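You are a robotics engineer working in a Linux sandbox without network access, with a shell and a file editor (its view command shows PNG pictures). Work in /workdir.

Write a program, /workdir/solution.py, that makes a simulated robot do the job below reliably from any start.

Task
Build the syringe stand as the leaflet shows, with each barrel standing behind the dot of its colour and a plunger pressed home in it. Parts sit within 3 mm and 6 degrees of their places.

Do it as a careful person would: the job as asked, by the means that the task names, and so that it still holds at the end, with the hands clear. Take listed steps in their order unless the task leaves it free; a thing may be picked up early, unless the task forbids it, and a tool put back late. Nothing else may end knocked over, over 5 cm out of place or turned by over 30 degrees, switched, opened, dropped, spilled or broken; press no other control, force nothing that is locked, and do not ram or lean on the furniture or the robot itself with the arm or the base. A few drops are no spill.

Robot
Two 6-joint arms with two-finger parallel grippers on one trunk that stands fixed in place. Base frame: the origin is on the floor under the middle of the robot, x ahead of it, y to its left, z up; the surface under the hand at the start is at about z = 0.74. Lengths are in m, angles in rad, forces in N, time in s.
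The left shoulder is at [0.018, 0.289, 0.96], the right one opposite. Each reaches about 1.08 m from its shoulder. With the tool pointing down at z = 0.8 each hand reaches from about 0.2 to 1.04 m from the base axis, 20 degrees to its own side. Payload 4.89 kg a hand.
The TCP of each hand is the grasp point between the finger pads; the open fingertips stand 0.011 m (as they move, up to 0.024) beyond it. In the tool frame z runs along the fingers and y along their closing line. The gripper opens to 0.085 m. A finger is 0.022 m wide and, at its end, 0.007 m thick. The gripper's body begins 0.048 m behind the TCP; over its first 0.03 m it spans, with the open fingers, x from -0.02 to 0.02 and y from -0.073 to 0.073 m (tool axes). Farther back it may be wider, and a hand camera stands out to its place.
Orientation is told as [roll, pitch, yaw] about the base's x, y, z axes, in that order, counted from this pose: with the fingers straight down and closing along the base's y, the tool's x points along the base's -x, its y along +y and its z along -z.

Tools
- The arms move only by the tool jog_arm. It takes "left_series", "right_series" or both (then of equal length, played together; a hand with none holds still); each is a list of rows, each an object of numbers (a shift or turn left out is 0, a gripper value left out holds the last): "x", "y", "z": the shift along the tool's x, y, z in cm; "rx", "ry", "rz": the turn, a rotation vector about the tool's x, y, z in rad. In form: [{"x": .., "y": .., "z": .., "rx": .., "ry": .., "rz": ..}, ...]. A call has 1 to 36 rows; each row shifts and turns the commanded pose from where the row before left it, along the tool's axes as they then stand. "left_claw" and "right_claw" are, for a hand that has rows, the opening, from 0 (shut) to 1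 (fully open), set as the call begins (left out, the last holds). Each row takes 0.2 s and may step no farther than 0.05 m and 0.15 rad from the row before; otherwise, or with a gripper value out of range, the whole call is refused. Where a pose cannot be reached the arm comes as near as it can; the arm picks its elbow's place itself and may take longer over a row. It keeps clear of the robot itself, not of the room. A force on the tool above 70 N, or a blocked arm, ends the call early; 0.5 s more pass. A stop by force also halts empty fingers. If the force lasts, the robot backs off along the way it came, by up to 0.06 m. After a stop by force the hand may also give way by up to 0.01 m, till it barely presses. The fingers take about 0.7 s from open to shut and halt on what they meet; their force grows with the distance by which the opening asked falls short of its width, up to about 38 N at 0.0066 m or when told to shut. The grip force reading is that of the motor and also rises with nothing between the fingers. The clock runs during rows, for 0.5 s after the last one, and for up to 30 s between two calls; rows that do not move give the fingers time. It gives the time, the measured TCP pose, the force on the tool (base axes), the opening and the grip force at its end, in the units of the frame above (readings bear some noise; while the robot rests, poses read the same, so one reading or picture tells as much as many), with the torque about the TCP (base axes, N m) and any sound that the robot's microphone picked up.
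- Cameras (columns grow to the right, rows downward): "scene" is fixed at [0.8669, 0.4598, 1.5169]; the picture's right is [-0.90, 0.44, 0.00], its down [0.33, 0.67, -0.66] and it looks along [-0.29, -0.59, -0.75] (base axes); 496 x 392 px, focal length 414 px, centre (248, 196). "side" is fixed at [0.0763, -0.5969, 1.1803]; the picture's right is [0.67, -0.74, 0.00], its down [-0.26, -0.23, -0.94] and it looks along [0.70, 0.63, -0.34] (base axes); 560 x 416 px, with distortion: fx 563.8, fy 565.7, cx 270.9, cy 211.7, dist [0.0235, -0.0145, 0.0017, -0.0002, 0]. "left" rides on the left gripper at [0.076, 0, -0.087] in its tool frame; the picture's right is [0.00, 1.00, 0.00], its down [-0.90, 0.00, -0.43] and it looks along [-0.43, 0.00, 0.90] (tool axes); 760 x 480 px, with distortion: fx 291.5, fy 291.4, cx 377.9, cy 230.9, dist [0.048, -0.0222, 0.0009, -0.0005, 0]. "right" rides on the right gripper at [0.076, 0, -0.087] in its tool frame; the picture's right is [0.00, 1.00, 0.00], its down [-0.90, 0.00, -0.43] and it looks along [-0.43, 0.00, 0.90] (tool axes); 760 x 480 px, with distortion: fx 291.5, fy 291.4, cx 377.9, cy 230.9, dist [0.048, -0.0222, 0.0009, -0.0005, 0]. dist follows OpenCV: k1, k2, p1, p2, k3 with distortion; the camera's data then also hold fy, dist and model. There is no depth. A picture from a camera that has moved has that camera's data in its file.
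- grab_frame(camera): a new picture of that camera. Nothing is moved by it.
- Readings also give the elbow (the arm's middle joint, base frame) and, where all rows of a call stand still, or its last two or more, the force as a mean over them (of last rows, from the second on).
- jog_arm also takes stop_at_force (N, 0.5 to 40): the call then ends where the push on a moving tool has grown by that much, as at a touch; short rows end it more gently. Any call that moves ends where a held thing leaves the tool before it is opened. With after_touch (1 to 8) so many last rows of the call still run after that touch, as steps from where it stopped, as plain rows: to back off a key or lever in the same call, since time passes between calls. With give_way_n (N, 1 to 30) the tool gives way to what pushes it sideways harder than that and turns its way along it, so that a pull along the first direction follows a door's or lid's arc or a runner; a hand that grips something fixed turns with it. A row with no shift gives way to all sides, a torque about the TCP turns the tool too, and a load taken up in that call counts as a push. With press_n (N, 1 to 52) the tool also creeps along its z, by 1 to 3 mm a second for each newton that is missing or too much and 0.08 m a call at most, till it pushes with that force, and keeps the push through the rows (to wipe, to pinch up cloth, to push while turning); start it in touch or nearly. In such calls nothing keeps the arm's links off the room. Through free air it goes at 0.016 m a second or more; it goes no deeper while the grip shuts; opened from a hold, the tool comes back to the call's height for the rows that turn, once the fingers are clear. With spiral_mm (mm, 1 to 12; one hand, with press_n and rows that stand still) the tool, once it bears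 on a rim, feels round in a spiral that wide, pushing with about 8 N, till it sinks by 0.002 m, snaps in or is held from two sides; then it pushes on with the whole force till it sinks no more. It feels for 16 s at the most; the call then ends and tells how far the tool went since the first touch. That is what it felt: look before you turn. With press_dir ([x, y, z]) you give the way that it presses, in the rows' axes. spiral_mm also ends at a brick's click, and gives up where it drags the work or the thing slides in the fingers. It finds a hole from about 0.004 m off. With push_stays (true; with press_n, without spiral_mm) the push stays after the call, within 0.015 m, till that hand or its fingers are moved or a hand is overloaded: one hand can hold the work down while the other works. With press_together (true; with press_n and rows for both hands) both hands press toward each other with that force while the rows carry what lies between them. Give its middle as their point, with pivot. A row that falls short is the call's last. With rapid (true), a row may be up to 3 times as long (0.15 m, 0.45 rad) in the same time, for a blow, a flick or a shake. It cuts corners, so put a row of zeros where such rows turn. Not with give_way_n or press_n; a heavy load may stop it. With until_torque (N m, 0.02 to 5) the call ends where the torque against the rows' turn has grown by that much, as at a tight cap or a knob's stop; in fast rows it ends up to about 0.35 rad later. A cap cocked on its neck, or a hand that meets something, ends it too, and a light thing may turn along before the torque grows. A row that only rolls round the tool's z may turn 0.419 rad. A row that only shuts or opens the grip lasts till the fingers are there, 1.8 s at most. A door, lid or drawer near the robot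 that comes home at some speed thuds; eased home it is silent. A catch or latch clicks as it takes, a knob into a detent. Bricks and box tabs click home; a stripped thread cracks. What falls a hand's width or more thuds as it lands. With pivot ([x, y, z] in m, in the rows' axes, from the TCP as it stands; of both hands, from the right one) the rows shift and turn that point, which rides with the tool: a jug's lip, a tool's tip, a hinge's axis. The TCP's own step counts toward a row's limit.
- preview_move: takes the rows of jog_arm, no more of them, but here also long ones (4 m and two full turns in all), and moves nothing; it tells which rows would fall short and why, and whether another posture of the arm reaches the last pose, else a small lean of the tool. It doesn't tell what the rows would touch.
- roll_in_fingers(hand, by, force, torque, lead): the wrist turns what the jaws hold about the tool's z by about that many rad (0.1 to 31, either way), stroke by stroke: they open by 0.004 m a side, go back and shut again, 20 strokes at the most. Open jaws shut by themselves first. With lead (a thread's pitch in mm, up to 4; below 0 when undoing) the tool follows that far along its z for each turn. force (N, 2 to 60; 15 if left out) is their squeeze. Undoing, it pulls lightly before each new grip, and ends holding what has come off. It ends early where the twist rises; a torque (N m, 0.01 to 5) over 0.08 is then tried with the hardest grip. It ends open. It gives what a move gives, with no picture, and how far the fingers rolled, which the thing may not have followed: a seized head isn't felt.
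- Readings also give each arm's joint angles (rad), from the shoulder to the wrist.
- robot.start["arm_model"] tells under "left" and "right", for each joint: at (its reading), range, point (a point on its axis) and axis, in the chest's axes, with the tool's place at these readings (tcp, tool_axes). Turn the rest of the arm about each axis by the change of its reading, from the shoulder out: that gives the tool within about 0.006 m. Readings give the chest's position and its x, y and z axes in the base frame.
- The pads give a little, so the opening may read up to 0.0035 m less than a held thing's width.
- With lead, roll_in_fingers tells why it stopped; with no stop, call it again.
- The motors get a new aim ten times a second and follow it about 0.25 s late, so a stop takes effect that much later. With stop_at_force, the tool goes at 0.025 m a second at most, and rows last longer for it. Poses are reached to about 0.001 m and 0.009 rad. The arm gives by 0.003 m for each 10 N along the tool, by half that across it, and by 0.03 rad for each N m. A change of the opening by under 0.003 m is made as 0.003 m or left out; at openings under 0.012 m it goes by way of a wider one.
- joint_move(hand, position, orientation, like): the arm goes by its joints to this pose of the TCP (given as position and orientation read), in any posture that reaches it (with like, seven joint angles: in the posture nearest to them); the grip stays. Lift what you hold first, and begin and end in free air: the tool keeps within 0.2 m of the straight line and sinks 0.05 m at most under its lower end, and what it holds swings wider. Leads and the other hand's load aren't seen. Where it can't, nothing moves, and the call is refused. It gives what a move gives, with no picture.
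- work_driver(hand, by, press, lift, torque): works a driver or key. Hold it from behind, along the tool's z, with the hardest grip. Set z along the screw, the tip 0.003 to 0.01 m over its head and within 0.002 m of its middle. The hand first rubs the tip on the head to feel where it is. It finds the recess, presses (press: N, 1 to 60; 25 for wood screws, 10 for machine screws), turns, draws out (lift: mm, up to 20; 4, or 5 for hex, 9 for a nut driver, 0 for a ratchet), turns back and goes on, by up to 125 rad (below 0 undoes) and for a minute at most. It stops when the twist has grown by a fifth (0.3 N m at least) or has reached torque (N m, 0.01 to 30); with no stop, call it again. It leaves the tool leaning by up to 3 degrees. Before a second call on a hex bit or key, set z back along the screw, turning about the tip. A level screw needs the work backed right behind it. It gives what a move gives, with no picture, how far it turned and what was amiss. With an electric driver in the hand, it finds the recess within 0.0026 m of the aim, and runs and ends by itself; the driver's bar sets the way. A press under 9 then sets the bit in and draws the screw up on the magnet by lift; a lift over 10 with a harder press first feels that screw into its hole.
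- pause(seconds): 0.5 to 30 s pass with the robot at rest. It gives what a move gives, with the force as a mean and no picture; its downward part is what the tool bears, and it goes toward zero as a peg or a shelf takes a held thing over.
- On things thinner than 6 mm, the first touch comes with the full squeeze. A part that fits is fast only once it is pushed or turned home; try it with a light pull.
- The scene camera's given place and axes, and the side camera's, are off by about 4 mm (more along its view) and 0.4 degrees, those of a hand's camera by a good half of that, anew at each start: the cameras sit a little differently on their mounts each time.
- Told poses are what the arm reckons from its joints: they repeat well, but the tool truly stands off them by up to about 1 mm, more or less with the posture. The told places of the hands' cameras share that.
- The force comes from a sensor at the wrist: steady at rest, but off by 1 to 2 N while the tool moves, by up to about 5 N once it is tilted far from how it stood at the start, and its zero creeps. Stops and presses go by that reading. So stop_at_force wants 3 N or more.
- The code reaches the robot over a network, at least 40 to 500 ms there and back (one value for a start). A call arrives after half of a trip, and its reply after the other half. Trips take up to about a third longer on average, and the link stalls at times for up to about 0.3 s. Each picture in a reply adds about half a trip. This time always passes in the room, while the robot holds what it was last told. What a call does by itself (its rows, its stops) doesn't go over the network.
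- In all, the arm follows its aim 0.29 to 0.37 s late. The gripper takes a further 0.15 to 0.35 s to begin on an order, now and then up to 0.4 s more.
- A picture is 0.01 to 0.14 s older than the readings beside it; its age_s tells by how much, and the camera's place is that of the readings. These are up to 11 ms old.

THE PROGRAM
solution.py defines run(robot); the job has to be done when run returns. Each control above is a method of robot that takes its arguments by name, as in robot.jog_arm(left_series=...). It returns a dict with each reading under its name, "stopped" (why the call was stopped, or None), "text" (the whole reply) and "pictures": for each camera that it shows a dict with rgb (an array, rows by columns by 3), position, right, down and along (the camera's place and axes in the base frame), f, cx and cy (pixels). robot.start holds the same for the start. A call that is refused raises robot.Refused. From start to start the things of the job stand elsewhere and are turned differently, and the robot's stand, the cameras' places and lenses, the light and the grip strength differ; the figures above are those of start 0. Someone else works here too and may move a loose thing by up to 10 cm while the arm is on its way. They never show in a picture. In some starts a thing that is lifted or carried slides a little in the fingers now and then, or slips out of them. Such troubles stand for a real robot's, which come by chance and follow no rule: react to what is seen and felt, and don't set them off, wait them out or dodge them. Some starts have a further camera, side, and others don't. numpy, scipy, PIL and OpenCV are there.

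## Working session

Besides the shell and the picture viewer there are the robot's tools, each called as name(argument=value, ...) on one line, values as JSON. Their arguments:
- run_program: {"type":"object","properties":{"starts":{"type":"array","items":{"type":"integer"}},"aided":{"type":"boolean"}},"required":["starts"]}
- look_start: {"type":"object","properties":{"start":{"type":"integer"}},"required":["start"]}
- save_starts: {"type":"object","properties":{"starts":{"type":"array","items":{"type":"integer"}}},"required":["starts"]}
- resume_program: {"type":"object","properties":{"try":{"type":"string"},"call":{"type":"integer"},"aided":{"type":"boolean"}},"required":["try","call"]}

Start 0 reads:
time: 0.0
left_position: [0.5469, 0.1241, 0.9943]
left_orientation: [-0.002, 0.003, 0.003]
left_force: [0.0, 0.0, 0.0]
left_wrist_torque: [0.0, 0.0, 0.0]
left_opening: 0.0853
left_gripper_force: 0.2
left_joint angles: [0.307, 0.208, 0.0, 1.726, 1.932, 1.569, 0.311]
left_elbow: [0.1421, 0.3872, 1.3761]
right_position: [0.5407, -0.3091, 1.0755]
right_orientation: [0.0, 0.0, 0.0]
right_force: [0.0, 0.0, 0.0]
right_wrist_torque: [0.0, 0.0, 0.0]
right_opening: 0.0853
right_gripper_force: 0.0
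right_joint angles: [-0.049, -0.026, 0.0, 1.77, 1.744, 1.571, -0.049]
right_elbow: [0.0492, -0.4121, 1.385]
chest position: [0.0, 0.0, 0.96]
chest axes: [[1.0, 0.0, 0.0], [0.0, 1.0, 0.0], [0.0, 0.0, 1.0]]
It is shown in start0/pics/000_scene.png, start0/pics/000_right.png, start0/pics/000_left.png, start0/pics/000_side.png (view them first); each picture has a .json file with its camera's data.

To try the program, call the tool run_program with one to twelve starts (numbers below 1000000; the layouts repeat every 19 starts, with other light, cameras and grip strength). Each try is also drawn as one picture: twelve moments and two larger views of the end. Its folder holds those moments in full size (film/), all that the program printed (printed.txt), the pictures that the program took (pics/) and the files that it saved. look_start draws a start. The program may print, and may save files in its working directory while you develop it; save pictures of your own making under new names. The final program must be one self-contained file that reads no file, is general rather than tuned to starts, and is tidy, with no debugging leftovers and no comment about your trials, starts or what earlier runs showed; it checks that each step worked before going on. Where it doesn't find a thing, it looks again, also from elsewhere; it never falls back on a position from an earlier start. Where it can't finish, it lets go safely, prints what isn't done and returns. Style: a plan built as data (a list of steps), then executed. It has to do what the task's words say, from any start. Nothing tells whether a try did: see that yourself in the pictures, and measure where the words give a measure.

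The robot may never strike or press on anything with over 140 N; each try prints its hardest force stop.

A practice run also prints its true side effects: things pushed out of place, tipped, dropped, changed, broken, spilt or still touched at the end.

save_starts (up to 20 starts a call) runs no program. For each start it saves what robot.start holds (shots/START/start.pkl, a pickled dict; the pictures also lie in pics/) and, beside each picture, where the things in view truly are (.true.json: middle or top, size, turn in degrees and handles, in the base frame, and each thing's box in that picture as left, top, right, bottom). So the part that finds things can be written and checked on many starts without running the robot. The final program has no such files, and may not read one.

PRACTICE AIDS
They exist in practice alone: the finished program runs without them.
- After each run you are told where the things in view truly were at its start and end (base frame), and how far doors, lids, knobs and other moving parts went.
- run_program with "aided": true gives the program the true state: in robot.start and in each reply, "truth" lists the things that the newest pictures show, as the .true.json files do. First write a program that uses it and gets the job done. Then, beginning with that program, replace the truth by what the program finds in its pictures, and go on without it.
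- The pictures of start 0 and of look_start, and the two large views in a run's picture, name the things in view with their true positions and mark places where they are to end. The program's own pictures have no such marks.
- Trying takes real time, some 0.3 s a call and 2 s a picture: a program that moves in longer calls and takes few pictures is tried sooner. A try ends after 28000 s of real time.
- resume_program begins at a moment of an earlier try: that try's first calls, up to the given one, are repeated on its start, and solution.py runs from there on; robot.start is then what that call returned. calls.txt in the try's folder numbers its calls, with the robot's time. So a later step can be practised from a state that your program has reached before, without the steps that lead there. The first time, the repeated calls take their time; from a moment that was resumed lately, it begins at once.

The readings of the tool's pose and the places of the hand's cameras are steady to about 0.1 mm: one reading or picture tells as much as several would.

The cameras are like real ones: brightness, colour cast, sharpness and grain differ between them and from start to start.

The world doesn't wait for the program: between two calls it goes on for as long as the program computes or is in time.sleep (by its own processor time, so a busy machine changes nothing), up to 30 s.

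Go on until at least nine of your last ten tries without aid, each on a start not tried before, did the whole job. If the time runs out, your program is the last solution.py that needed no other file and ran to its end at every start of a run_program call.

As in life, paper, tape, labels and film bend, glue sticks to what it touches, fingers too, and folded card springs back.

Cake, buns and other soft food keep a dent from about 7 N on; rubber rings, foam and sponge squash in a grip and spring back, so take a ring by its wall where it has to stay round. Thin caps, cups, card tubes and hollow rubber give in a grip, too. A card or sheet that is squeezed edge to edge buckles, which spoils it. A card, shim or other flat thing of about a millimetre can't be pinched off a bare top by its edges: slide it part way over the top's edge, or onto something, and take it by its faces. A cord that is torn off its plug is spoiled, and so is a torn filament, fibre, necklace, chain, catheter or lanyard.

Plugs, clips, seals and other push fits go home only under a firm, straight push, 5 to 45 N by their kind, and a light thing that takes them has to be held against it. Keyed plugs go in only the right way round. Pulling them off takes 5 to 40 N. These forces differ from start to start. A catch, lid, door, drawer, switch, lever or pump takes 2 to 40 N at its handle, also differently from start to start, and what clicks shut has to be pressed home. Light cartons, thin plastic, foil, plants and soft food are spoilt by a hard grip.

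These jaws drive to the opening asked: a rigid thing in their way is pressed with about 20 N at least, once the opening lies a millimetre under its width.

```bash
cd /workdir; ls -laR . | head -50; cat start0/pics/*.json | head -200; nproc; python3 --version
```

```text
.:
total 16
drwxr-xr-x  4 agent agent 4096 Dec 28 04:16 .
drwxr-xr-x 22 root  root  4096 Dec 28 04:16 ..
drwxr-xr-x  2 agent agent 4096 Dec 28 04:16 pics
drwxr-xr-x  3 agent agent 4096 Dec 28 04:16 start0

./pics:
total 8
drwxr-xr-x 2 agent agent 4096 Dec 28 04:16 .
drwxr-xr-x 4 agent agent 4096 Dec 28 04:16 ..

./start0:
total 12
drwxr-xr-x 3 agent agent 4096 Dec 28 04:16 .
drwxr-xr-x 4 agent agent 4096 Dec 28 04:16 ..
drwxr-xr-x 2 agent agent 4096 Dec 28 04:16 pics

./start0/pics:
total 1632
drwxr-xr-x 2 agent agent   4096 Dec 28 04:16 .
drwxr-xr-x 3 agent agent   4096 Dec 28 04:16 ..
-rw-r--r-- 1 agent agent    268 Jan  1  1970 000_left.json
-rw-r--r-- 1 agent agent 456423 Jan  1  1970 000_left.png
-rw-r--r-- 1 agent agent    273 Jan  1  1970 000_right.json
-rw-r--r-- 1 agent agent 462002 Jan  1  1970 000_right.png
-rw-r--r-- 1 agent agent    198 Jan  1  1970 000_scene.json
-rw-r--r-- 1 agent agent 332655 Jan  1  1970 000_scene.png
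-rw-r--r-- 1 agent agent    278 Jan  1  1970 000_side.json
-rw-r--r-- 1 agent agent 388497 Jan  1  1970 000_side.png
{"position": [0.4725, 0.124, 1.0807], "right": [-0.0055, 1.0, 0.0], "down": [0.9036, 0.005, 0.4283], "along": [0.4283, 0.0023, -0.9036], "f": 291.5, "cx": 377.9, "cy": 230.9, "fy": 291.4, "dist": [0.048, -0.0222, 0.0009, -0.0005, 0], "model": "radial", "age_s": 0.042}{"position": [0.466, -0.3077, 1.1617], "right": [-0.0017, 1.0, 0.0009], "down": [0.9023, 0.0011, 0.4311], "along": [0.4311, 0.0016, -0.9023], "f": 291.5, "cx": 377.9, "cy": 230.9, "fy": 291.4, "dist": [0.048, -0.0222, 0.0009, -0.0005, 0], "model": "radial", "age_s": 0.031}{"position": [0.8669, 0.4598, 1.5169], "right": [-0.8962, 0.4437, 0.0], "down": [0.3332, 0.6729, -0.6605], "along": [-0.2931, -0.5919, -0.7508], "f": 414.0, "cx": 248.0, "cy": 196.0, "age_s": 0.102}{"position": [0.0763, -0.5969, 1.1803], "right": [0.6711, -0.7414, 0.0], "down": [-0.2551, -0.2309, -0.9389], "along": [0.6961, 0.6301, -0.3441], "f": 563.8, "cx": 270.9, "cy": 211.7, "fy": 565.7, "dist": [0.0235, -0.0145, 0.0017, -0.0002, 0], "model": "radial", "age_s": 0.071}2
Python 3.13.15
```

View /workdir/start0/pics/000_scene.png

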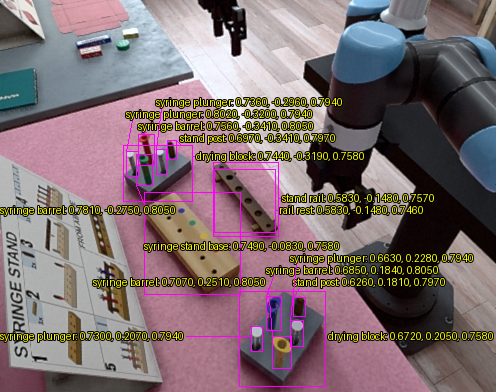

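View /workdir/start0/pics/000_right.png

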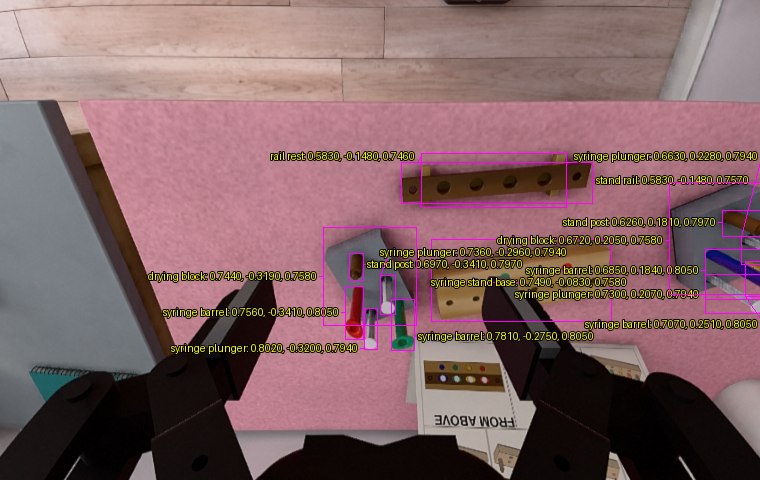

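View /workdir/start0/pics/000_left.png

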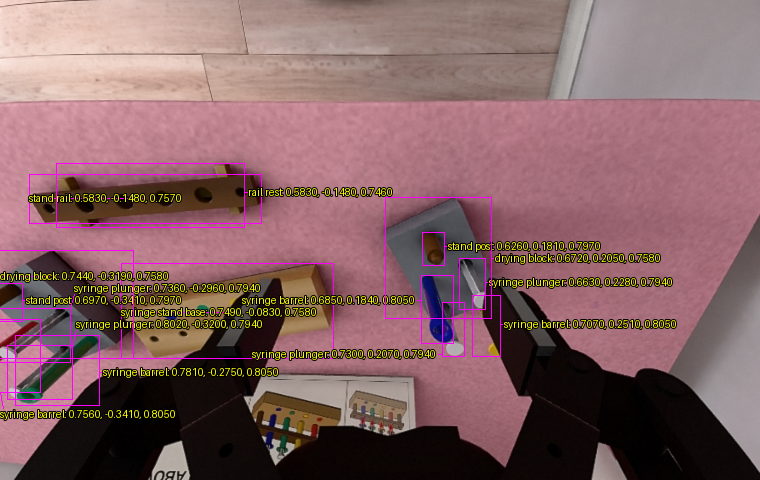

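View /workdir/start0/pics/000_side.png

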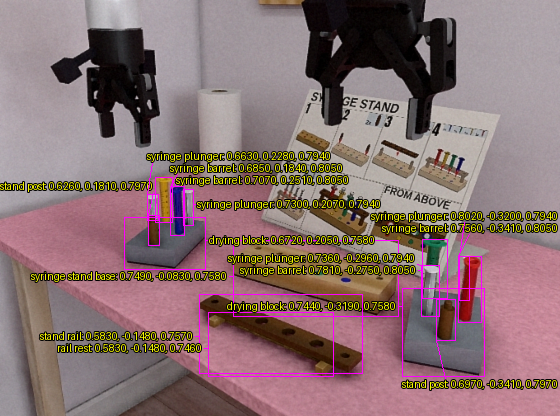

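save_starts(starts=[0,1,2,3,4,5,6,7,8,9,10,11,12,13,14,15,16,17,18])

```text
shots/0: start.pkl, pics/000_scene.true.json, pics/000_right.true.json, pics/000_left.true.json, pics/000_side.true.json
shots/1: start.pkl, pics/000_scene.true.json, pics/000_right.true.json, pics/000_left.true.json, pics/000_side.true.json
shots/2: start.pkl, pics/000_scene.true.json, pics/000_right.true.json, pics/000_left.true.json, pics/000_side.true.json
shots/3: start.pkl, pics/000_scene.true.json, pics/000_right.true.json, pics/000_left.true.json, pics/000_side.true.json
shots/4: start.pkl, pics/000_scene.true.json, pics/000_right.true.json, pics/000_left.true.json, pics/000_side.true.json
shots/5: start.pkl, pics/000_scene.true.json, pics/000_right.true.json, pics/000_left.true.json, pics/000_side.true.json
shots/6: start.pkl, pics/000_scene.true.json, pics/000_right.true.json, pics/000_left.true.json, pics/000_side.true.json
shots/7: start.pkl, pics/000_scene.true.json, pics/000_right.true.json, pics/000_left.true.json, pics/000_side.true.json
shots/8: start.pkl, pics/000_scene.true.json, pics/000_right.true.json, pics/000_left.true.json, pics/000_side.true.json
shots/9: start.pkl, pics/000_scene.true.json, pics/000_right.true.json, pics/000_left.true.json, pics/000_side.true.json
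shots/10: start.pkl, pics/000_scene.true.json, pics/000_right.true.json, pics/000_left.true.json, pics/000_side.true.json
shots/11: start.pkl, pics/000_scene.true.json, pics/000_right.true.json, pics/000_left.true.json, pics/000_side.true.json
shots/12: start.pkl, pics/000_scene.true.json, pics/000_right.true.json, pics/000_left.true.json, pics/000_side.true.json
shots/13: start.pkl, pics/000_scene.true.json, pics/000_right.true.json, pics/000_left.true.json, pics/000_side.true.json
shots/14: start.pkl, pics/000_scene.true.json, pics/000_right.true.json, pics/000_left.true.json, pics/000_side.true.json
shots/15: start.pkl, pics/000_scene.true.json, pics/000_right.true.json, pics/000_left.true.json, pics/000_side.true.json
shots/16: start.pkl, pics/000_scene.true.json, pics/000_right.true.json, pics/000_left.true.json, pics/000_side.true.json
shots/17: start.pkl, pics/000_scene.true.json, pics/000_right.true.json, pics/000_left.true.json, pics/000_side.true.json
shots/18: start.pkl, pics/000_scene.true.json, pics/000_right.true.json, pics/000_left.true.json, pics/000_side.true.json
```

```bash
cd /workdir; ls shots/0/pics; cat shots/0/pics/000_scene.true.json; python3 -c "
import pickle
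d=pickle.load(open('shots/0/start.pkl','rb'))
for k,v in d.items():
    if k=='pictures':
        for c,p in v.items():
            print(c,{a:(b if a!='rgb' else b.shape) for a,b in p.items()})
    else: print(k,repr(v))
"; pip list 2>/dev/null
```

```text
000_left.json
000_left.png
000_left.true.json
000_right.json
000_right.png
000_right.true.json
000_scene.json
000_scene.png
000_scene.true.json
000_side.json
000_side.png
000_side.true.json
{"time_s": 0.0, "things": [{"name": "syringe stand base", "centre": [0.749, -0.083, 0.758], "size": [0.26, 0.085, 0.036], "yaw": -78.0, "tilt": 0, "foot_top_z": [0.74, 0.776], "box": [144, 192, 240, 294]}, {"name": "stand post", "centre": [0.626, 0.181, 0.797], "size": [0.018, 0.018, 0.061], "yaw": -63.0, "tilt": 0, "foot_top_z": [0.766, 0.827], "box": [293, 297, 305, 316]}, {"name": "stand post", "centre": [0.697, -0.341, 0.797], "size": [0.018, 0.018, 0.061], "yaw": -66.0, "tilt": 0, "foot_top_z": [0.766, 0.827], "box": [167, 140, 176, 159]}, {"name": "stand rail", "centre": [0.583, -0.148, 0.757], "size": [0.255, 0.034, 0.01], "yaw": -85.0, "tilt": 0, "foot_top_z": [0.752, 0.762], "box": [213, 162, 278, 236]}, {"name": "syringe barrel", "centre": [0.756, -0.341, 0.805], "size": [0.034, 0.021, 0.115], "yaw": 24.0, "tilt": 0, "foot_top_z": [0.747, 0.862], "box": [138, 134, 154, 165]}, {"name": "syringe barrel", "centre": [0.707, 0.251, 0.805], "size": [0.034, 0.021, 0.115], "yaw": -63.0, "tilt": 0, "foot_top_z": [0.747, 0.862], "box": [272, 336, 291, 368]}, {"name": "syringe barrel", "centre": [0.781, -0.275, 0.805], "size": [0.034, 0.021, 0.115], "yaw": -66.0, "tilt": 0, "foot_top_z": [0.747, 0.862], "box": [136, 154, 152, 185]}, {"name": "syringe barrel", "centre": [0.685, 0.184, 0.805], "size": [0.034, 0.021, 0.115], "yaw": 27.0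, "tilt": 0, "foot_top_z": [0.747, 0.862], "box": [266, 296, 281, 330]}, {"name": "syringe plunger", "centre": [0.802, -0.32, 0.794], "size": [0.019, 0.019, 0.1], "yaw": -66.0, "tilt": 0, "foot_top_z": [0.744, 0.844], "box": [126, 151, 138, 176]}, {"name": "syringe plunger", "centre": [0.73, 0.207, 0.794], "size": [0.019, 0.019, 0.1], "yaw": -63.0, "tilt": 0, "foot_top_z": [0.744, 0.844], "box": [251, 326, 262, 351]}, {"name": "syringe plunger", "centre": [0.736, -0.296, 0.794], "size": [0.019, 0.019, 0.1], "yaw": -66.0, "tilt": 0, "foot_top_z": [0.744, 0.844], "box": [156, 149, 166, 174]}, {"name": "syringe plunger", "centre": [0.663, 0.228, 0.794], "size": [0.019, 0.019, 0.1], "yaw": -63.0, "tilt": 0, "foot_top_z": [0.744, 0.844], "box": [290, 320, 303, 346]}, {"name": "drying block", "centre": [0.672, 0.205, 0.758], "size": [0.095, 0.145, 0.036], "yaw": -63.0, "tilt": 0, "foot_top_z": [0.74, 0.776], "box": [239, 291, 325, 386]}, {"name": "rail rest", "centre": [0.583, -0.148, 0.746], "size": [0.196, 0.06, 0.012], "yaw": -85.0, "tilt": 0, "foot_top_z": [0.74, 0.752], "box": [214, 169, 275, 232]}, {"name": "drying block", "centre": [0.744, -0.319, 0.758], "size": [0.095, 0.145, 0.036], "yaw": -66.0, "tilt": 0, "foot_top_z": [0.74, 0.776], "box": [123, 145, 192, 201]}]}stopped None
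text 'time: 0.0\nleft_position: [0.5469, 0.1241, 0.9943]\nleft_orientation: [-0.002, 0.003, 0.003]\nleft_force: [0.0, 0.0, 0.0]\nleft_wrist_torque: [0.0, 0.0, 0.0]\nleft_opening: 0.0853\nleft_gripper_force: 0.2\nleft_joint angles: [0.307, 0.208, 0.0, 1.726, 1.932, 1.569, 0.311]\nleft_elbow: [0.1421, 0.3872, 1.3761]\nright_position: [0.5407, -0.3091, 1.0755]\nright_orientation: [0.0, 0.0, 0.0]\nright_force: [0.0, 0.0, 0.0]\nright_wrist_torque: [0.0, 0.0, 0.0]\nright_opening: 0.0853\nright_gripper_force: 0.0\nright_joint angles: [-0.049, -0.026, 0.0, 1.77, 1.744, 1.571, -0.049]\nright_elbow: [0.0492, -0.4121, 1.385]\nchest position: [0.0, 0.0, 0.96]\nchest axes: [[1.0, 0.0, 0.0], [0.0, 1.0, 0.0], [0.0, 0.0, 1.0]]'
time 0.0
left_position [0.5469, 0.1241, 0.9943]
left_orientation [-0.002, 0.003, 0.003]
left_force [0.0, 0.0, 0.0]
left_wrist_torque [0.0, 0.0, 0.0]
left_opening 0.0853
left_gripper_force 0.2
left_joint angles [0.307, 0.208, 0.0, 1.726, 1.932, 1.569, 0.311]
left_elbow [0.1421, 0.3872, 1.3761]
right_position [0.5407, -0.3091, 1.0755]
right_orientation [0.0, 0.0, 0.0]
right_force [0.0, 0.0, 0.0]
right_wrist_torque [0.0, 0.0, 0.0]
right_opening 0.0853
right_gripper_force 0.0
right_joint angles [-0.049, -0.026, 0.0, 1.77, 1.744, 1.571, -0.049]
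right_elbow [0.0492, -0.4121, 1.385]
chest position [0.0, 0.0, 0.96]
chest axes [[1.0, 0.0, 0.0], [0.0, 1.0, 0.0], [0.0, 0.0, 1.0]]
scene {'position': array([0.8669, 0.4598, 1.5169]), 'right': array([-0.8962,  0.4437,  0.    ]), 'down': array([ 0.3332,  0.6729, -0.6605]), 'along': array([-0.2931, -0.5919, -0.7508]), 'f': 414.0, 'cx': 248.0, 'cy': 196.0, 'age_s': 0.102, 'rgb': (392, 496, 3)}
right {'position': array([ 0.466 , -0.3077,  1.1617]), 'right': array([-1.7e-03,  1.0e+00,  9.0e-04]), 'down': array([0.9023, 0.0011, 0.4311]), 'along': array([ 0.4311,  0.0016, -0.9023]), 'f': 291.5, 'cx': 377.9, 'cy': 230.9, 'fy': 291.4, 'dist': array([ 0.048 , -0.0222,  0.0009, -0.0005,  0.    ]), 'model': 'radial', 'age_s': 0.031, 'rgb': (480, 760, 3)}
left {'position': array([0.4725, 0.124 , 1.0807]), 'right': array([-0.0055,  1.    ,  0.    ]), 'down': array([0.9036, 0.005 , 0.4283]), 'along': array([ 0.4283,  0.0023, -0.9036]), 'f': 291.5, 'cx': 377.9, 'cy': 230.9, 'fy': 291.4, 'dist': array([ 0.048 , -0.0222,  0.0009, -0.0005,  0.    ]), 'model': 'radial', 'age_s': 0.042, 'rgb': (480, 760, 3)}
side {'position': array([ 0.0763, -0.5969,  1.1803]), 'right': array([ 0.6711, -0.7414,  0.    ]), 'down': array([-0.2551, -0.2309, -0.9389]), 'along': array([ 0.6961,  0.6301, -0.3441]), 'f': 563.8, 'cx': 270.9, 'cy': 211.7, 'fy': 565.7, 'dist': array([ 0.0235, -0.0145,  0.0017, -0.0002,  0.    ]), 'model': 'radial', 'age_s': 0.071, 'rgb': (416, 560, 3)}
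arm_model {'left': {'at': [0.30788, 0.20822, 0.0, 1.72578, 1.93138, 1.56905, 0.31154], 'range': [[-2.96706, 2.96706], [-1.65806, 1.95477], [0.0, 0.0], [0.03491, 2.86234], [-1.15192, 4.76475], [-2.96706, 2.96706], [-3.05433, 3.05433]], 'point': [[0.06, 0.42, 0.0], [0.0182, 0.2885, 0.0], [0.0182, 0.2885, 0.0], [0.1416, 0.3867, 0.4158], [0.4908, 0.2757, 0.2766], [0.4523, 0.1547, 0.2766], [0.5473, 0.1243, 0.1763]], 'axis': [[0.0, 0.0, -1.0], [0.303, 0.953, 0.0], [0.0, 0.0, 0.0], [0.303, 0.953, 0.0], [-0.303, -0.953, 0.0], [0.953, -0.303, -0.0026], [0.0031, 0.001, 1.0]], 'slides': [False, False, False, False, False, False, False], 'tcp': [0.5469, 0.1241, 0.0343], 'tool_axes': [[-1.0, -0.0037, 0.0031], [-0.0037, 1.0, -0.0009], [-0.0031, -0.001, -1.0]]}, 'right': {'at': [-0.04835, -0.02653, 0.0, 1.76994, 1.74323, 1.5708, -0.04817], 'range': [[-2.96706, 2.96706], [-1.65806, 1.95477], [0.0, 0.0], [0.03491, 2.86234], [-1.15192, 4.76475], [-2.96706, 2.96706], [-3.05433, 3.05433]], 'point': [[0.06, -0.42, 0.0], [0.0667, -0.2822, 0.0], [0.0667, -0.2822, 0.0], [0.0491, -0.4125, 0.4249], [0.4348, -0.4311, 0.3575], [0.441, -0.3043, 0.3575], [0.5408, -0.3091, 0.2574]], 'axis': [[0.0, 0.0, 1.0], [0.0483, 0.9988, 0.0], [0.0, 0.0, 0.0], [0.0483, 0.9988, 0.0], [-0.0483, -0.9988, 0.0], [-0.9988, 0.0483, 0.0004], [-0.0004, 0.0, -1.0]], 'slides': [False, False, False, False, False, False, False], 'tcp': [0.5408, -0.3091, 0.1154], 'tool_axes': [[-1.0, 0.0002, 0.0004], [0.0002, 1.0, 0.0], [-0.0004, 0.0, -1.0]]}}
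```

```bash
cd /workdir; mkdir -p dev view; python3 -c "
import pickle, numpy as np, cv2, json
from PIL import Image
for s in range(19):
    d=pickle.load(open(f'shots/{s}/start.pkl','rb'))
    print(s, list(d['pictures']), d['left_position'], d['right_position'], d['left_orientation'],d['right_orientation'],d['chest position'], {c:(p['rgb'].shape[:2],round(p['f'])) for c,p in d['pictures'].items()})
    th={}
    for c in d['pictures']:
        for t in json.load(open(f'shots/{s}/pics/000_{c}.true.json'))['things']:
            th[(t['name'],tuple(t['centre']))]=t
    for k,t in sorted(th.items()):
        if t['name'] in ('drying block','rail rest','syringe stand base','stand rail') or not t['name'].startswith(('syringe','stand')):
            print('    ',t['name'],t['centre'],t['size'],t['yaw'],t['foot_top_z'])
    print('    ', {n:(sum(1 for k in th if k[0]==n), [t['size'] for k,t in th.items() if k[0]==n][0]) for n in ('stand post','syringe barrel','syringe plunger')})
d=pickle.load(open('shots/0/start.pkl','rb'))
im=d['pictures']['side']['rgb']
Image.fromarray(im[70:400,100:520]).resize((420*3,330*3),Image.LANCZOS).save('view/a.png')
"
```

```text
0 ['scene', 'right', 'left', 'side'] [0.5469, 0.1241, 0.9943] [0.5407, -0.3091, 1.0755] [-0.002, 0.003, 0.003] [0.0, 0.0, 0.0] [0.0, 0.0, 0.96] {'scene': ((392, 496), 414), 'right': ((480, 760), 292), 'left': ((480, 760), 292), 'side': ((416, 560), 564)}
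     drying block [0.672, 0.205, 0.758] [0.095, 0.145, 0.036] -63.0 [0.74, 0.776]
     drying block [0.744, -0.319, 0.758] [0.095, 0.145, 0.036] -66.0 [0.74, 0.776]
     rail rest [0.583, -0.148, 0.746] [0.196, 0.06, 0.012] -85.0 [0.74, 0.752]
     stand rail [0.583, -0.148, 0.757] [0.255, 0.034, 0.01] -85.0 [0.752, 0.762]
     syringe stand base [0.749, -0.083, 0.758] [0.26, 0.085, 0.036] -78.0 [0.74, 0.776]
     {'stand post': (2, [0.018, 0.018, 0.061]), 'syringe barrel': (4, [0.034, 0.021, 0.115]), 'syringe plunger': (4, [0.019, 0.019, 0.1])}
1 ['scene', 'right', 'left', 'side'] [0.7065, 0.3031, 1.0314] [0.586, -0.1635, 1.0204] [0.0, 0.0, 0.0] [0.0, 0.0, -0.002] [-0.0, 0.0, 0.9601] {'scene': ((392, 496), 450), 'right': ((480, 760), 292), 'left': ((480, 760), 292), 'side': ((416, 560), 564)}
     drying block [0.735, 0.331, 0.758] [0.095, 0.145, 0.036] -96.0 [0.74, 0.776]
     drying block [0.787, -0.159, 0.758] [0.095, 0.145, 0.036] -76.0 [0.74, 0.776]
     rail rest [0.622, 0.051, 0.746] [0.196, 0.06, 0.012] -105.0 [0.74, 0.752]
     stand rail [0.622, 0.051, 0.757] [0.255, 0.034, 0.01] -105.0 [0.752, 0.762]
     syringe stand base [0.819, 0.071, 0.758] [0.26, 0.085, 0.036] -73.0 [0.74, 0.776]
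     {'stand post': (2, [0.018, 0.018, 0.061]), 'syringe barrel': (4, [0.034, 0.021, 0.115]), 'syringe plunger': (4, [0.019, 0.019, 0.1])}
2 ['scene', 'right', 'left', 'side'] [0.5597, 0.2805, 1.0901] [0.5643, -0.2053, 1.0341] [0.0, 0.0, 0.0] [0.002, 0.0, -0.003] [-0.0001, -0.0, 0.96] {'scene': ((392, 496), 427), 'right': ((480, 760), 292), 'left': ((480, 760), 292), 'side': ((416, 560), 564)}
     drying block [0.677, 0.29, 0.758] [0.095, 0.145, 0.036] -79.0 [0.74, 0.776]
     drying block [0.767, -0.203, 0.758] [0.095, 0.145, 0.036] -116.0 [0.74, 0.776]
     rail rest [0.626, 0.055, 0.746] [0.196, 0.06, 0.012] -82.0 [0.74, 0.752]
     stand rail [0.626, 0.055, 0.757] [0.255, 0.034, 0.01] -82.0 [0.752, 0.762]
     syringe stand base [0.826, 0.055, 0.758] [0.26, 0.085, 0.036] -75.0 [0.74, 0.776]
     {'stand post': (2, [0.018, 0.018, 0.061]), 'syringe barrel': (4, [0.034, 0.021, 0.115]), 'syringe plunger': (4, [0.019, 0.019, 0.1])}
3 ['scene', 'right', 'left', 'side'] [0.6023, 0.2783, 1.096] [0.5869, -0.1334, 1.04] [0.0, 0.0, 0.0] [0.0, 0.0, 0.0] [0.0, -0.0001, 0.96] {'scene': ((392, 496), 478), 'right': ((480, 760), 292), 'left': ((480, 760), 292), 'side': ((416, 560), 564)}
     drying block [0.641, 0.334, 0.758] [0.095, 0.145, 0.036] -103.0 [0.74, 0.776]
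     drying block [0.765, -0.133, 0.758] [0.095, 0.145, 0.036] -62.0 [0.74, 0.776]
     rail rest [0.655, 0.088, 0.746] [0.196, 0.06, 0.012] -114.0 [0.74, 0.752]
     stand rail [0.655, 0.088, 0.757] [0.255, 0.034, 0.01] -114.0 [0.752, 0.762]
     syringe stand base [0.814, 0.091, 0.758] [0.26, 0.085, 0.036] -94.0 [0.74, 0.776]
     {'stand post': (2, [0.018, 0.018, 0.061]), 'syringe barrel': (4, [0.034, 0.021, 0.115]), 'syringe plunger': (4, [0.019, 0.019, 0.1])}
4 ['scene', 'right', 'left', 'side'] [0.3856, 0.6184, 1.0397] [0.5822, -0.246, 1.0231] [0.0, 0.0, 0.0] [0.0, -0.002, -0.002] [-0.0001, 0.0, 0.96] {'scene': ((392, 496), 366), 'right': ((480, 760), 292), 'left': ((480, 760), 292), 'side': ((416, 560), 564)}
     drying block [0.863, -0.264, 0.758] [0.095, 0.145, 0.036] -76.0 [0.74, 0.776]
     rail rest [0.677, 0.007, 0.746] [0.196, 0.06, 0.012] -96.0 [0.74, 0.752]
     stand rail [0.677, 0.007, 0.757] [0.255, 0.034, 0.01] -96.0 [0.752, 0.762]
     syringe stand base [0.836, 0.006, 0.758] [0.26, 0.085, 0.036] -69.0 [0.74, 0.776]
     {'stand post': (2, [0.018, 0.018, 0.061]), 'syringe barrel': (4, [0.034, 0.021, 0.115]), 'syringe plunger': (4, [0.019, 0.019, 0.1])}
5 ['scene', 'right', 'left', 'side'] [0.5384, 0.2953, 1.093] [0.4102, -0.5801, 1.11] [0.0, 0.0, 0.0] [0.0, 0.0, 0.0] [-0.0001, 0.0, 0.96] {'scene': ((392, 496), 538), 'right': ((480, 760), 292), 'left': ((480, 760), 292), 'side': ((416, 560), 478)}
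     drying block [0.674, 0.32, 0.758] [0.095, 0.145, 0.036] -78.0 [0.74, 0.776]
     rail rest [0.593, 0.05, 0.746] [0.196, 0.06, 0.012] -96.0 [0.74, 0.752]
     stand rail [0.593, 0.05, 0.757] [0.255, 0.034, 0.01] -96.0 [0.752, 0.762]
     syringe stand base [0.705, 0.078, 0.758] [0.26, 0.085, 0.036] -86.0 [0.74, 0.776]
     {'stand post': (2, [0.018, 0.018, 0.061]), 'syringe barrel': (4, [0.034, 0.021, 0.115]), 'syringe plunger': (4, [0.019, 0.019, 0.1])}
6 ['scene', 'right', 'left', 'side'] [0.6764, 0.2358, 0.995] [0.6539, -0.4193, 1.0621] [0.0, 0.0, 0.0] [0.0, -0.002, 0.0] [0.0, -0.0, 0.9599] {'scene': ((392, 496), 479), 'right': ((480, 760), 292), 'left': ((480, 760), 292), 'side': ((416, 560), 564)}
     drying block [0.639, 0.158, 0.758] [0.095, 0.145, 0.036] -103.0 [0.74, 0.776]
     drying block [0.649, -0.333, 0.758] [0.095, 0.145, 0.036] -71.0 [0.74, 0.776]
     rail rest [0.509, -0.057, 0.746] [0.196, 0.06, 0.012] -84.0 [0.74, 0.752]
     stand rail [0.509, -0.057, 0.757] [0.255, 0.034, 0.01] -84.0 [0.752, 0.762]
     syringe stand base [0.668, -0.072, 0.758] [0.26, 0.085, 0.036] 90.0 [0.74, 0.776]
     {'stand post': (2, [0.018, 0.018, 0.061]), 'syringe barrel': (4, [0.034, 0.021, 0.115]), 'syringe plunger': (4, [0.019, 0.019, 0.1])}
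7 ['scene', 'right', 'left', 'side'] [0.5802, 0.3346, 0.9946] [0.6907, -0.2287, 1.0231] [0.0, 0.0, 0.0] [0.0, 0.0, 0.0] [-0.0001, 0.0001, 0.9601] {'scene': ((392, 496), 444), 'right': ((480, 760), 292), 'left': ((480, 760), 292), 'side': ((416, 560), 564)}
     drying block [0.681, 0.281, 0.758] [0.095, 0.145, 0.036] -65.0 [0.74, 0.776]
     drying block [0.716, -0.206, 0.758] [0.095, 0.145, 0.036] -112.0 [0.74, 0.776]
     rail rest [0.579, 0.046, 0.746] [0.196, 0.06, 0.012] -120.0 [0.74, 0.752]
     stand rail [0.579, 0.046, 0.757] [0.255, 0.034, 0.01] -120.0 [0.752, 0.762]
     syringe stand base [0.752, 0.032, 0.758] [0.26, 0.085, 0.036] -75.0 [0.74, 0.776]
     {'stand post': (2, [0.018, 0.018, 0.061]), 'syringe barrel': (4, [0.034, 0.021, 0.115]), 'syringe plunger': (4, [0.019, 0.019, 0.1])}
8 ['scene', 'right', 'left', 'side'] [0.6842, 0.3988, 0.9959] [0.547, -0.123, 1.0854] [0.0, 0.0, -0.002] [-0.002, 0.0, -0.001] [-0.0001, 0.0, 0.96] {'scene': ((392, 496), 538), 'right': ((480, 760), 292), 'left': ((480, 760), 292), 'side': ((416, 560), 549)}
     drying block [0.599, -0.217, 0.758] [0.095, 0.145, 0.036] -66.0 [0.74, 0.776]
     drying block [0.673, 0.285, 0.758] [0.095, 0.145, 0.036] -98.0 [0.74, 0.776]
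     kitchen roll [1.01, 0.57, 0.855] [0.112, 0.112, 0.23] -90.0 [0.74, 0.97]
     rail rest [0.53, 0.061, 0.746] [0.196, 0.06, 0.012] -83.0 [0.74, 0.752]
     stand rail [0.53, 0.061, 0.757] [0.255, 0.034, 0.01] -83.0 [0.752, 0.762]
     syringe stand base [0.658, 0.07, 0.758] [0.26, 0.085, 0.036] -81.0 [0.74, 0.776]
     {'stand post': (2, [0.018, 0.018, 0.061]), 'syringe barrel': (4, [0.034, 0.021, 0.115]), 'syringe plunger': (4, [0.019, 0.019, 0.1])}
9 ['scene', 'right', 'left', 'side'] [0.5483, 0.1167, 1.0747] [0.6454, -0.4116, 1.0072] [0.0, 0.0, 0.0] [0.0, 0.0, 0.0] [0.0001, -0.0, 0.96] {'scene': ((392, 496), 448), 'right': ((480, 760), 292), 'left': ((480, 760), 292), 'side': ((416, 560), 564)}
     drying block [0.774, -0.335, 0.758] [0.095, 0.145, 0.036] -56.0 [0.74, 0.776]
     drying block [0.789, 0.152, 0.758] [0.095, 0.145, 0.036] -78.0 [0.74, 0.776]
     rail rest [0.742, -0.053, 0.746] [0.196, 0.06, 0.012] -69.0 [0.74, 0.752]
     stand rail [0.742, -0.053, 0.757] [0.255, 0.034, 0.01] -69.0 [0.752, 0.762]
     syringe stand base [0.89, -0.096, 0.758] [0.26, 0.085, 0.036] 88.0 [0.74, 0.776]
     {'stand post': (2, [0.018, 0.018, 0.061]), 'syringe barrel': (4, [0.034, 0.021, 0.115]), 'syringe plunger': (4, [0.019, 0.019, 0.1])}
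10 ['scene', 'right', 'left', 'side'] [0.6647, 0.2095, 1.0432] [0.5479, -0.2908, 1.0265] [0.0, 0.0, 0.0] [0.0, 0.0, 0.0] [0.0, 0.0, 0.96] {'scene': ((392, 496), 424), 'right': ((480, 760), 292), 'left': ((480, 760), 292), 'side': ((416, 560), 527)}
     drying block [0.723, -0.282, 0.758] [0.095, 0.145, 0.036] -92.0 [0.74, 0.776]
     drying block [0.822, 0.225, 0.758] [0.095, 0.145, 0.036] -81.0 [0.74, 0.776]
     rail rest [0.645, 0.048, 0.746] [0.196, 0.06, 0.012] -88.0 [0.74, 0.752]
     stand rail [0.645, 0.048, 0.757] [0.255, 0.034, 0.01] -88.0 [0.752, 0.762]
     syringe stand base [0.771, -0.027, 0.758] [0.26, 0.085, 0.036] -89.0 [0.74, 0.776]
     {'stand post': (2, [0.018, 0.018, 0.061]), 'syringe barrel': (4, [0.034, 0.021, 0.115]), 'syringe plunger': (4, [0.019, 0.019, 0.1])}
11 ['scene', 'right', 'left', 'side'] [0.6271, 0.2293, 1.079] [0.6781, -0.3457, 1.0069] [0.0, 0.0, 0.0] [0.0, -0.002, -0.002] [-0.0001, -0.0, 0.9601] {'scene': ((392, 496), 467), 'right': ((480, 760), 292), 'left': ((480, 760), 292), 'side': ((416, 560), 564)}
     drying block [0.788, -0.277, 0.758] [0.095, 0.145, 0.036] -112.0 [0.74, 0.776]
     drying block [0.834, 0.194, 0.758] [0.095, 0.145, 0.036] -106.0 [0.74, 0.776]
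     rail rest [0.669, -0.004, 0.746] [0.196, 0.06, 0.012] -75.0 [0.74, 0.752]
     stand rail [0.669, -0.004, 0.757] [0.255, 0.034, 0.01] -75.0 [0.752, 0.762]
     syringe stand base [0.874, -0.035, 0.758] [0.26, 0.085, 0.036] -89.0 [0.74, 0.776]
     {'stand post': (2, [0.018, 0.018, 0.061]), 'syringe barrel': (4, [0.034, 0.021, 0.115]), 'syringe plunger': (4, [0.019, 0.019, 0.1])}
12 ['scene', 'right', 'left', 'side'] [0.6697, 0.3016, 1.0205] [0.6133, -0.278, 1.012] [-0.002, 0.0, 0.0] [0.005, -0.002, -0.004] [0.0, -0.0, 0.9601] {'scene': ((392, 496), 450), 'right': ((480, 760), 292), 'left': ((480, 760), 292), 'side': ((416, 560), 564)}
     drying block [0.871, -0.251, 0.758] [0.095, 0.145, 0.036] -92.0 [0.74, 0.776]
     drying block [0.874, 0.271, 0.758] [0.095, 0.145, 0.036] -97.0 [0.74, 0.776]
     rail rest [0.767, -0.037, 0.746] [0.196, 0.06, 0.012] -62.0 [0.74, 0.752]
     stand rail [0.767, -0.037, 0.757] [0.255, 0.034, 0.01] -62.0 [0.752, 0.762]
     syringe stand base [0.921, 0.019, 0.758] [0.26, 0.085, 0.036] -84.0 [0.74, 0.776]
     {'stand post': (2, [0.018, 0.018, 0.061]), 'syringe barrel': (4, [0.034, 0.021, 0.115]), 'syringe plunger': (4, [0.019, 0.019, 0.1])}
13 ['scene', 'right', 'left', 'side'] [0.6423, 0.3744, 1.0782] [0.5453, -0.13, 1.0917] [0.0, 0.0, 0.0] [0.0, 0.0, -0.002] [-0.0, 0.0, 0.9598] {'scene': ((392, 496), 515), 'right': ((480, 760), 292), 'left': ((480, 760), 292), 'side': ((416, 560), 564)}
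     drying block [0.851, 0.304, 0.758] [0.095, 0.145, 0.036] -119.0 [0.74, 0.776]
     rail rest [0.716, 0.047, 0.746] [0.196, 0.06, 0.012] -98.0 [0.74, 0.752]
     stand rail [0.716, 0.047, 0.757] [0.255, 0.034, 0.01] -98.0 [0.752, 0.762]
     syringe stand base [0.906, 0.068, 0.758] [0.26, 0.085, 0.036] -64.0 [0.74, 0.776]
     {'stand post': (2, [0.018, 0.018, 0.061]), 'syringe barrel': (4, [0.034, 0.021, 0.115]), 'syringe plunger': (4, [0.019, 0.019, 0.1])}
14 ['scene', 'right', 'left', 'side'] [0.6498, 0.3068, 1.0394] [0.5824, -0.1672, 1.0606] [0.0, 0.0, 0.002] [0.002, 0.0, 0.002] [-0.0, 0.0, 0.9601] {'scene': ((392, 496), 538), 'right': ((480, 760), 292), 'left': ((480, 760), 292), 'side': ((416, 560), 564)}
     drying block [0.688, 0.363, 0.758] [0.095, 0.145, 0.036] -94.0 [0.74, 0.776]
     drying block [0.759, -0.123, 0.758] [0.095, 0.145, 0.036] -91.0 [0.74, 0.776]
     rail rest [0.636, 0.09, 0.746] [0.196, 0.06, 0.012] -113.0 [0.74, 0.752]
     stand rail [0.636, 0.09, 0.757] [0.255, 0.034, 0.01] -113.0 [0.752, 0.762]
     syringe stand base [0.788, 0.1, 0.758] [0.26, 0.085, 0.036] -93.0 [0.74, 0.776]
     {'stand post': (2, [0.018, 0.018, 0.061]), 'syringe barrel': (4, [0.034, 0.021, 0.115]), 'syringe plunger': (4, [0.019, 0.019, 0.1])}
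15 ['scene', 'right', 'left', 'side'] [0.6902, 0.4094, 1.0072] [0.7181, -0.2785, 0.9928] [0.0, 0.002, 0.0] [0.0, 0.0, -0.002] [0.0001, -0.0, 0.9602] {'scene': ((392, 496), 484), 'right': ((480, 760), 292), 'left': ((480, 760), 292), 'side': ((416, 560), 506)}
     drying block [0.607, 0.299, 0.758] [0.095, 0.145, 0.036] -66.0 [0.74, 0.776]
     drying block [0.627, -0.175, 0.758] [0.095, 0.145, 0.036] -82.0 [0.74, 0.776]
     kitchen roll [1.01, 0.57, 0.855] [0.112, 0.112, 0.23] -90.0 [0.74, 0.97]
     stand rail [0.509, 0.059, 0.757] [0.255, 0.034, 0.01] -77.0 [0.752, 0.762]
     syringe stand base [0.678, 0.041, 0.758] [0.26, 0.085, 0.036] -88.0 [0.74, 0.776]
     {'stand post': (2, [0.018, 0.018, 0.061]), 'syringe barrel': (4, [0.034, 0.021, 0.115]), 'syringe plunger': (4, [0.019, 0.019, 0.1])}
16 ['scene', 'right', 'left', 'side'] [0.5236, 0.1991, 1.0639] [0.679, -0.2608, 1.038] [0.0, 0.002, 0.0] [0.0, 0.0, 0.0] [0.0001, 0.0001, 0.9599] {'scene': ((392, 496), 446), 'right': ((480, 760), 292), 'left': ((480, 760), 292), 'side': ((416, 560), 564)}
     drying block [0.62, -0.287, 0.758] [0.095, 0.145, 0.036] -98.0 [0.74, 0.776]
     drying block [0.681, 0.178, 0.758] [0.095, 0.145, 0.036] -82.0 [0.74, 0.776]
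     rail rest [0.565, -0.041, 0.746] [0.196, 0.06, 0.012] -102.0 [0.74, 0.752]
     stand rail [0.565, -0.041, 0.757] [0.255, 0.034, 0.01] -102.0 [0.752, 0.762]
     syringe stand base [0.732, -0.03, 0.758] [0.26, 0.085, 0.036] 105.0 [0.74, 0.776]
     {'stand post': (2, [0.018, 0.018, 0.061]), 'syringe barrel': (4, [0.034, 0.021, 0.115]), 'syringe plunger': (4, [0.019, 0.019, 0.1])}
17 ['scene', 'right', 'left', 'side'] [0.5466, 0.1252, 1.0839] [0.6665, -0.3507, 1.0068] [0.0, 0.0, 0.0] [-0.003, -0.002, 0.0] [0.0, 0.0001, 0.96] {'scene': ((392, 496), 421), 'right': ((480, 760), 292), 'left': ((480, 760), 292), 'side': ((416, 560), 559)}
     drying block [0.717, -0.364, 0.758] [0.095, 0.145, 0.036] -104.0 [0.74, 0.776]
     drying block [0.734, 0.134, 0.758] [0.095, 0.145, 0.036] -50.0 [0.74, 0.776]
     rail rest [0.559, -0.123, 0.746] [0.196, 0.06, 0.012] -101.0 [0.74, 0.752]
     stand rail [0.559, -0.123, 0.757] [0.255, 0.034, 0.01] -101.0 [0.752, 0.762]
     syringe stand base [0.745, -0.131, 0.758] [0.26, 0.085, 0.036] 68.0 [0.74, 0.776]
     {'stand post': (2, [0.018, 0.018, 0.061]), 'syringe barrel': (4, [0.034, 0.021, 0.115]), 'syringe plunger': (4, [0.019, 0.019, 0.1])}
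18 ['scene', 'right', 'left', 'side'] [0.5322, 0.1763, 1.0097] [0.6951, -0.3007, 1.0048] [0.0, 0.0, 0.0] [0.002, 0.002, 0.0] [-0.0001, 0.0001, 0.9601] {'scene': ((392, 496), 493), 'right': ((480, 760), 292), 'left': ((480, 760), 292), 'side': ((416, 560), 564)}
     drying block [0.666, 0.222, 0.758] [0.095, 0.145, 0.036] -111.0 [0.74, 0.776]
     drying block [0.702, -0.329, 0.758] [0.095, 0.145, 0.036] -94.0 [0.74, 0.776]
     rail rest [0.567, -0.083, 0.746] [0.196, 0.06, 0.012] -76.0 [0.74, 0.752]
     stand rail [0.567, -0.083, 0.757] [0.255, 0.034, 0.01] -76.0 [0.752, 0.762]
     syringe stand base [0.745, -0.051, 0.758] [0.26, 0.085, 0.036] 114.0 [0.74, 0.776]
     {'stand post': (2, [0.018, 0.018, 0.061]), 'syringe barrel': (4, [0.034, 0.021, 0.115]), 'syringe plunger': (4, [0.019, 0.019, 0.1])}
```

View /workdir/view/a.png

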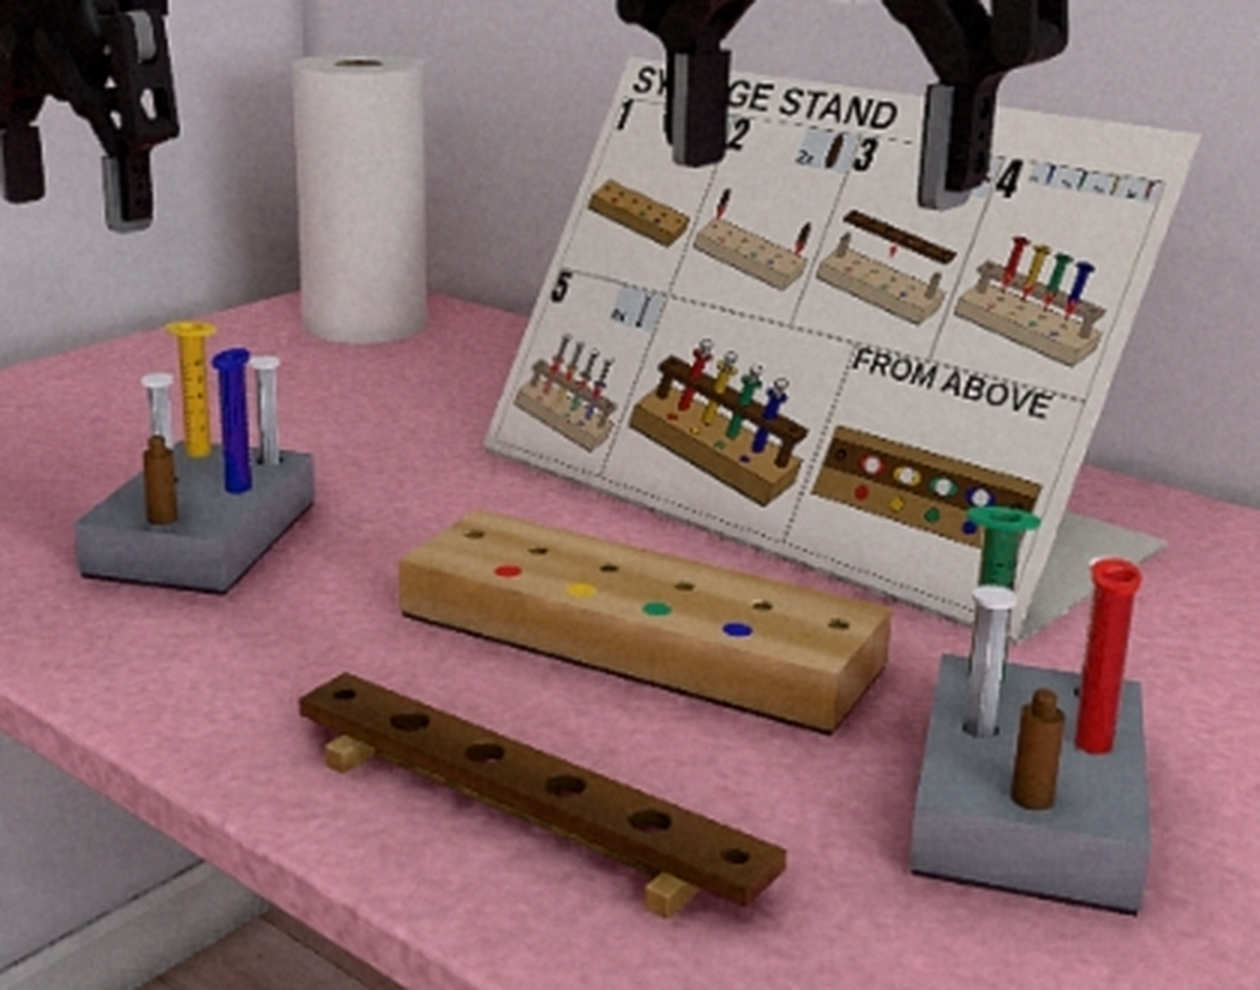

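```bash
cd /workdir; python3 -c "
import pickle, numpy as np, cv2, json
from PIL import Image
for cam,cols,n in (('side',4,0),('scene',4,1)):
  for part in (0,1):
    ims=[]
    for s in range(part*12,min(19,part*12+12)):
        d=pickle.load(open(f'shots/{s}/start.pkl','rb'))
        im=d['pictures'][cam]['rgb'].copy()
        cv2.putText(im,str(s),(5,25),0,0.9,(255,255,0),2)
        ims.append(im)
    while len(ims)%cols: ims.append(ims[0]*0)
    Image.fromarray(np.vstack([np.hstack(ims[i:i+cols]) for i in range(0,len(ims),cols)])).save(f'view/{cam}{part}.png')
"
```

```text
(no output)
```

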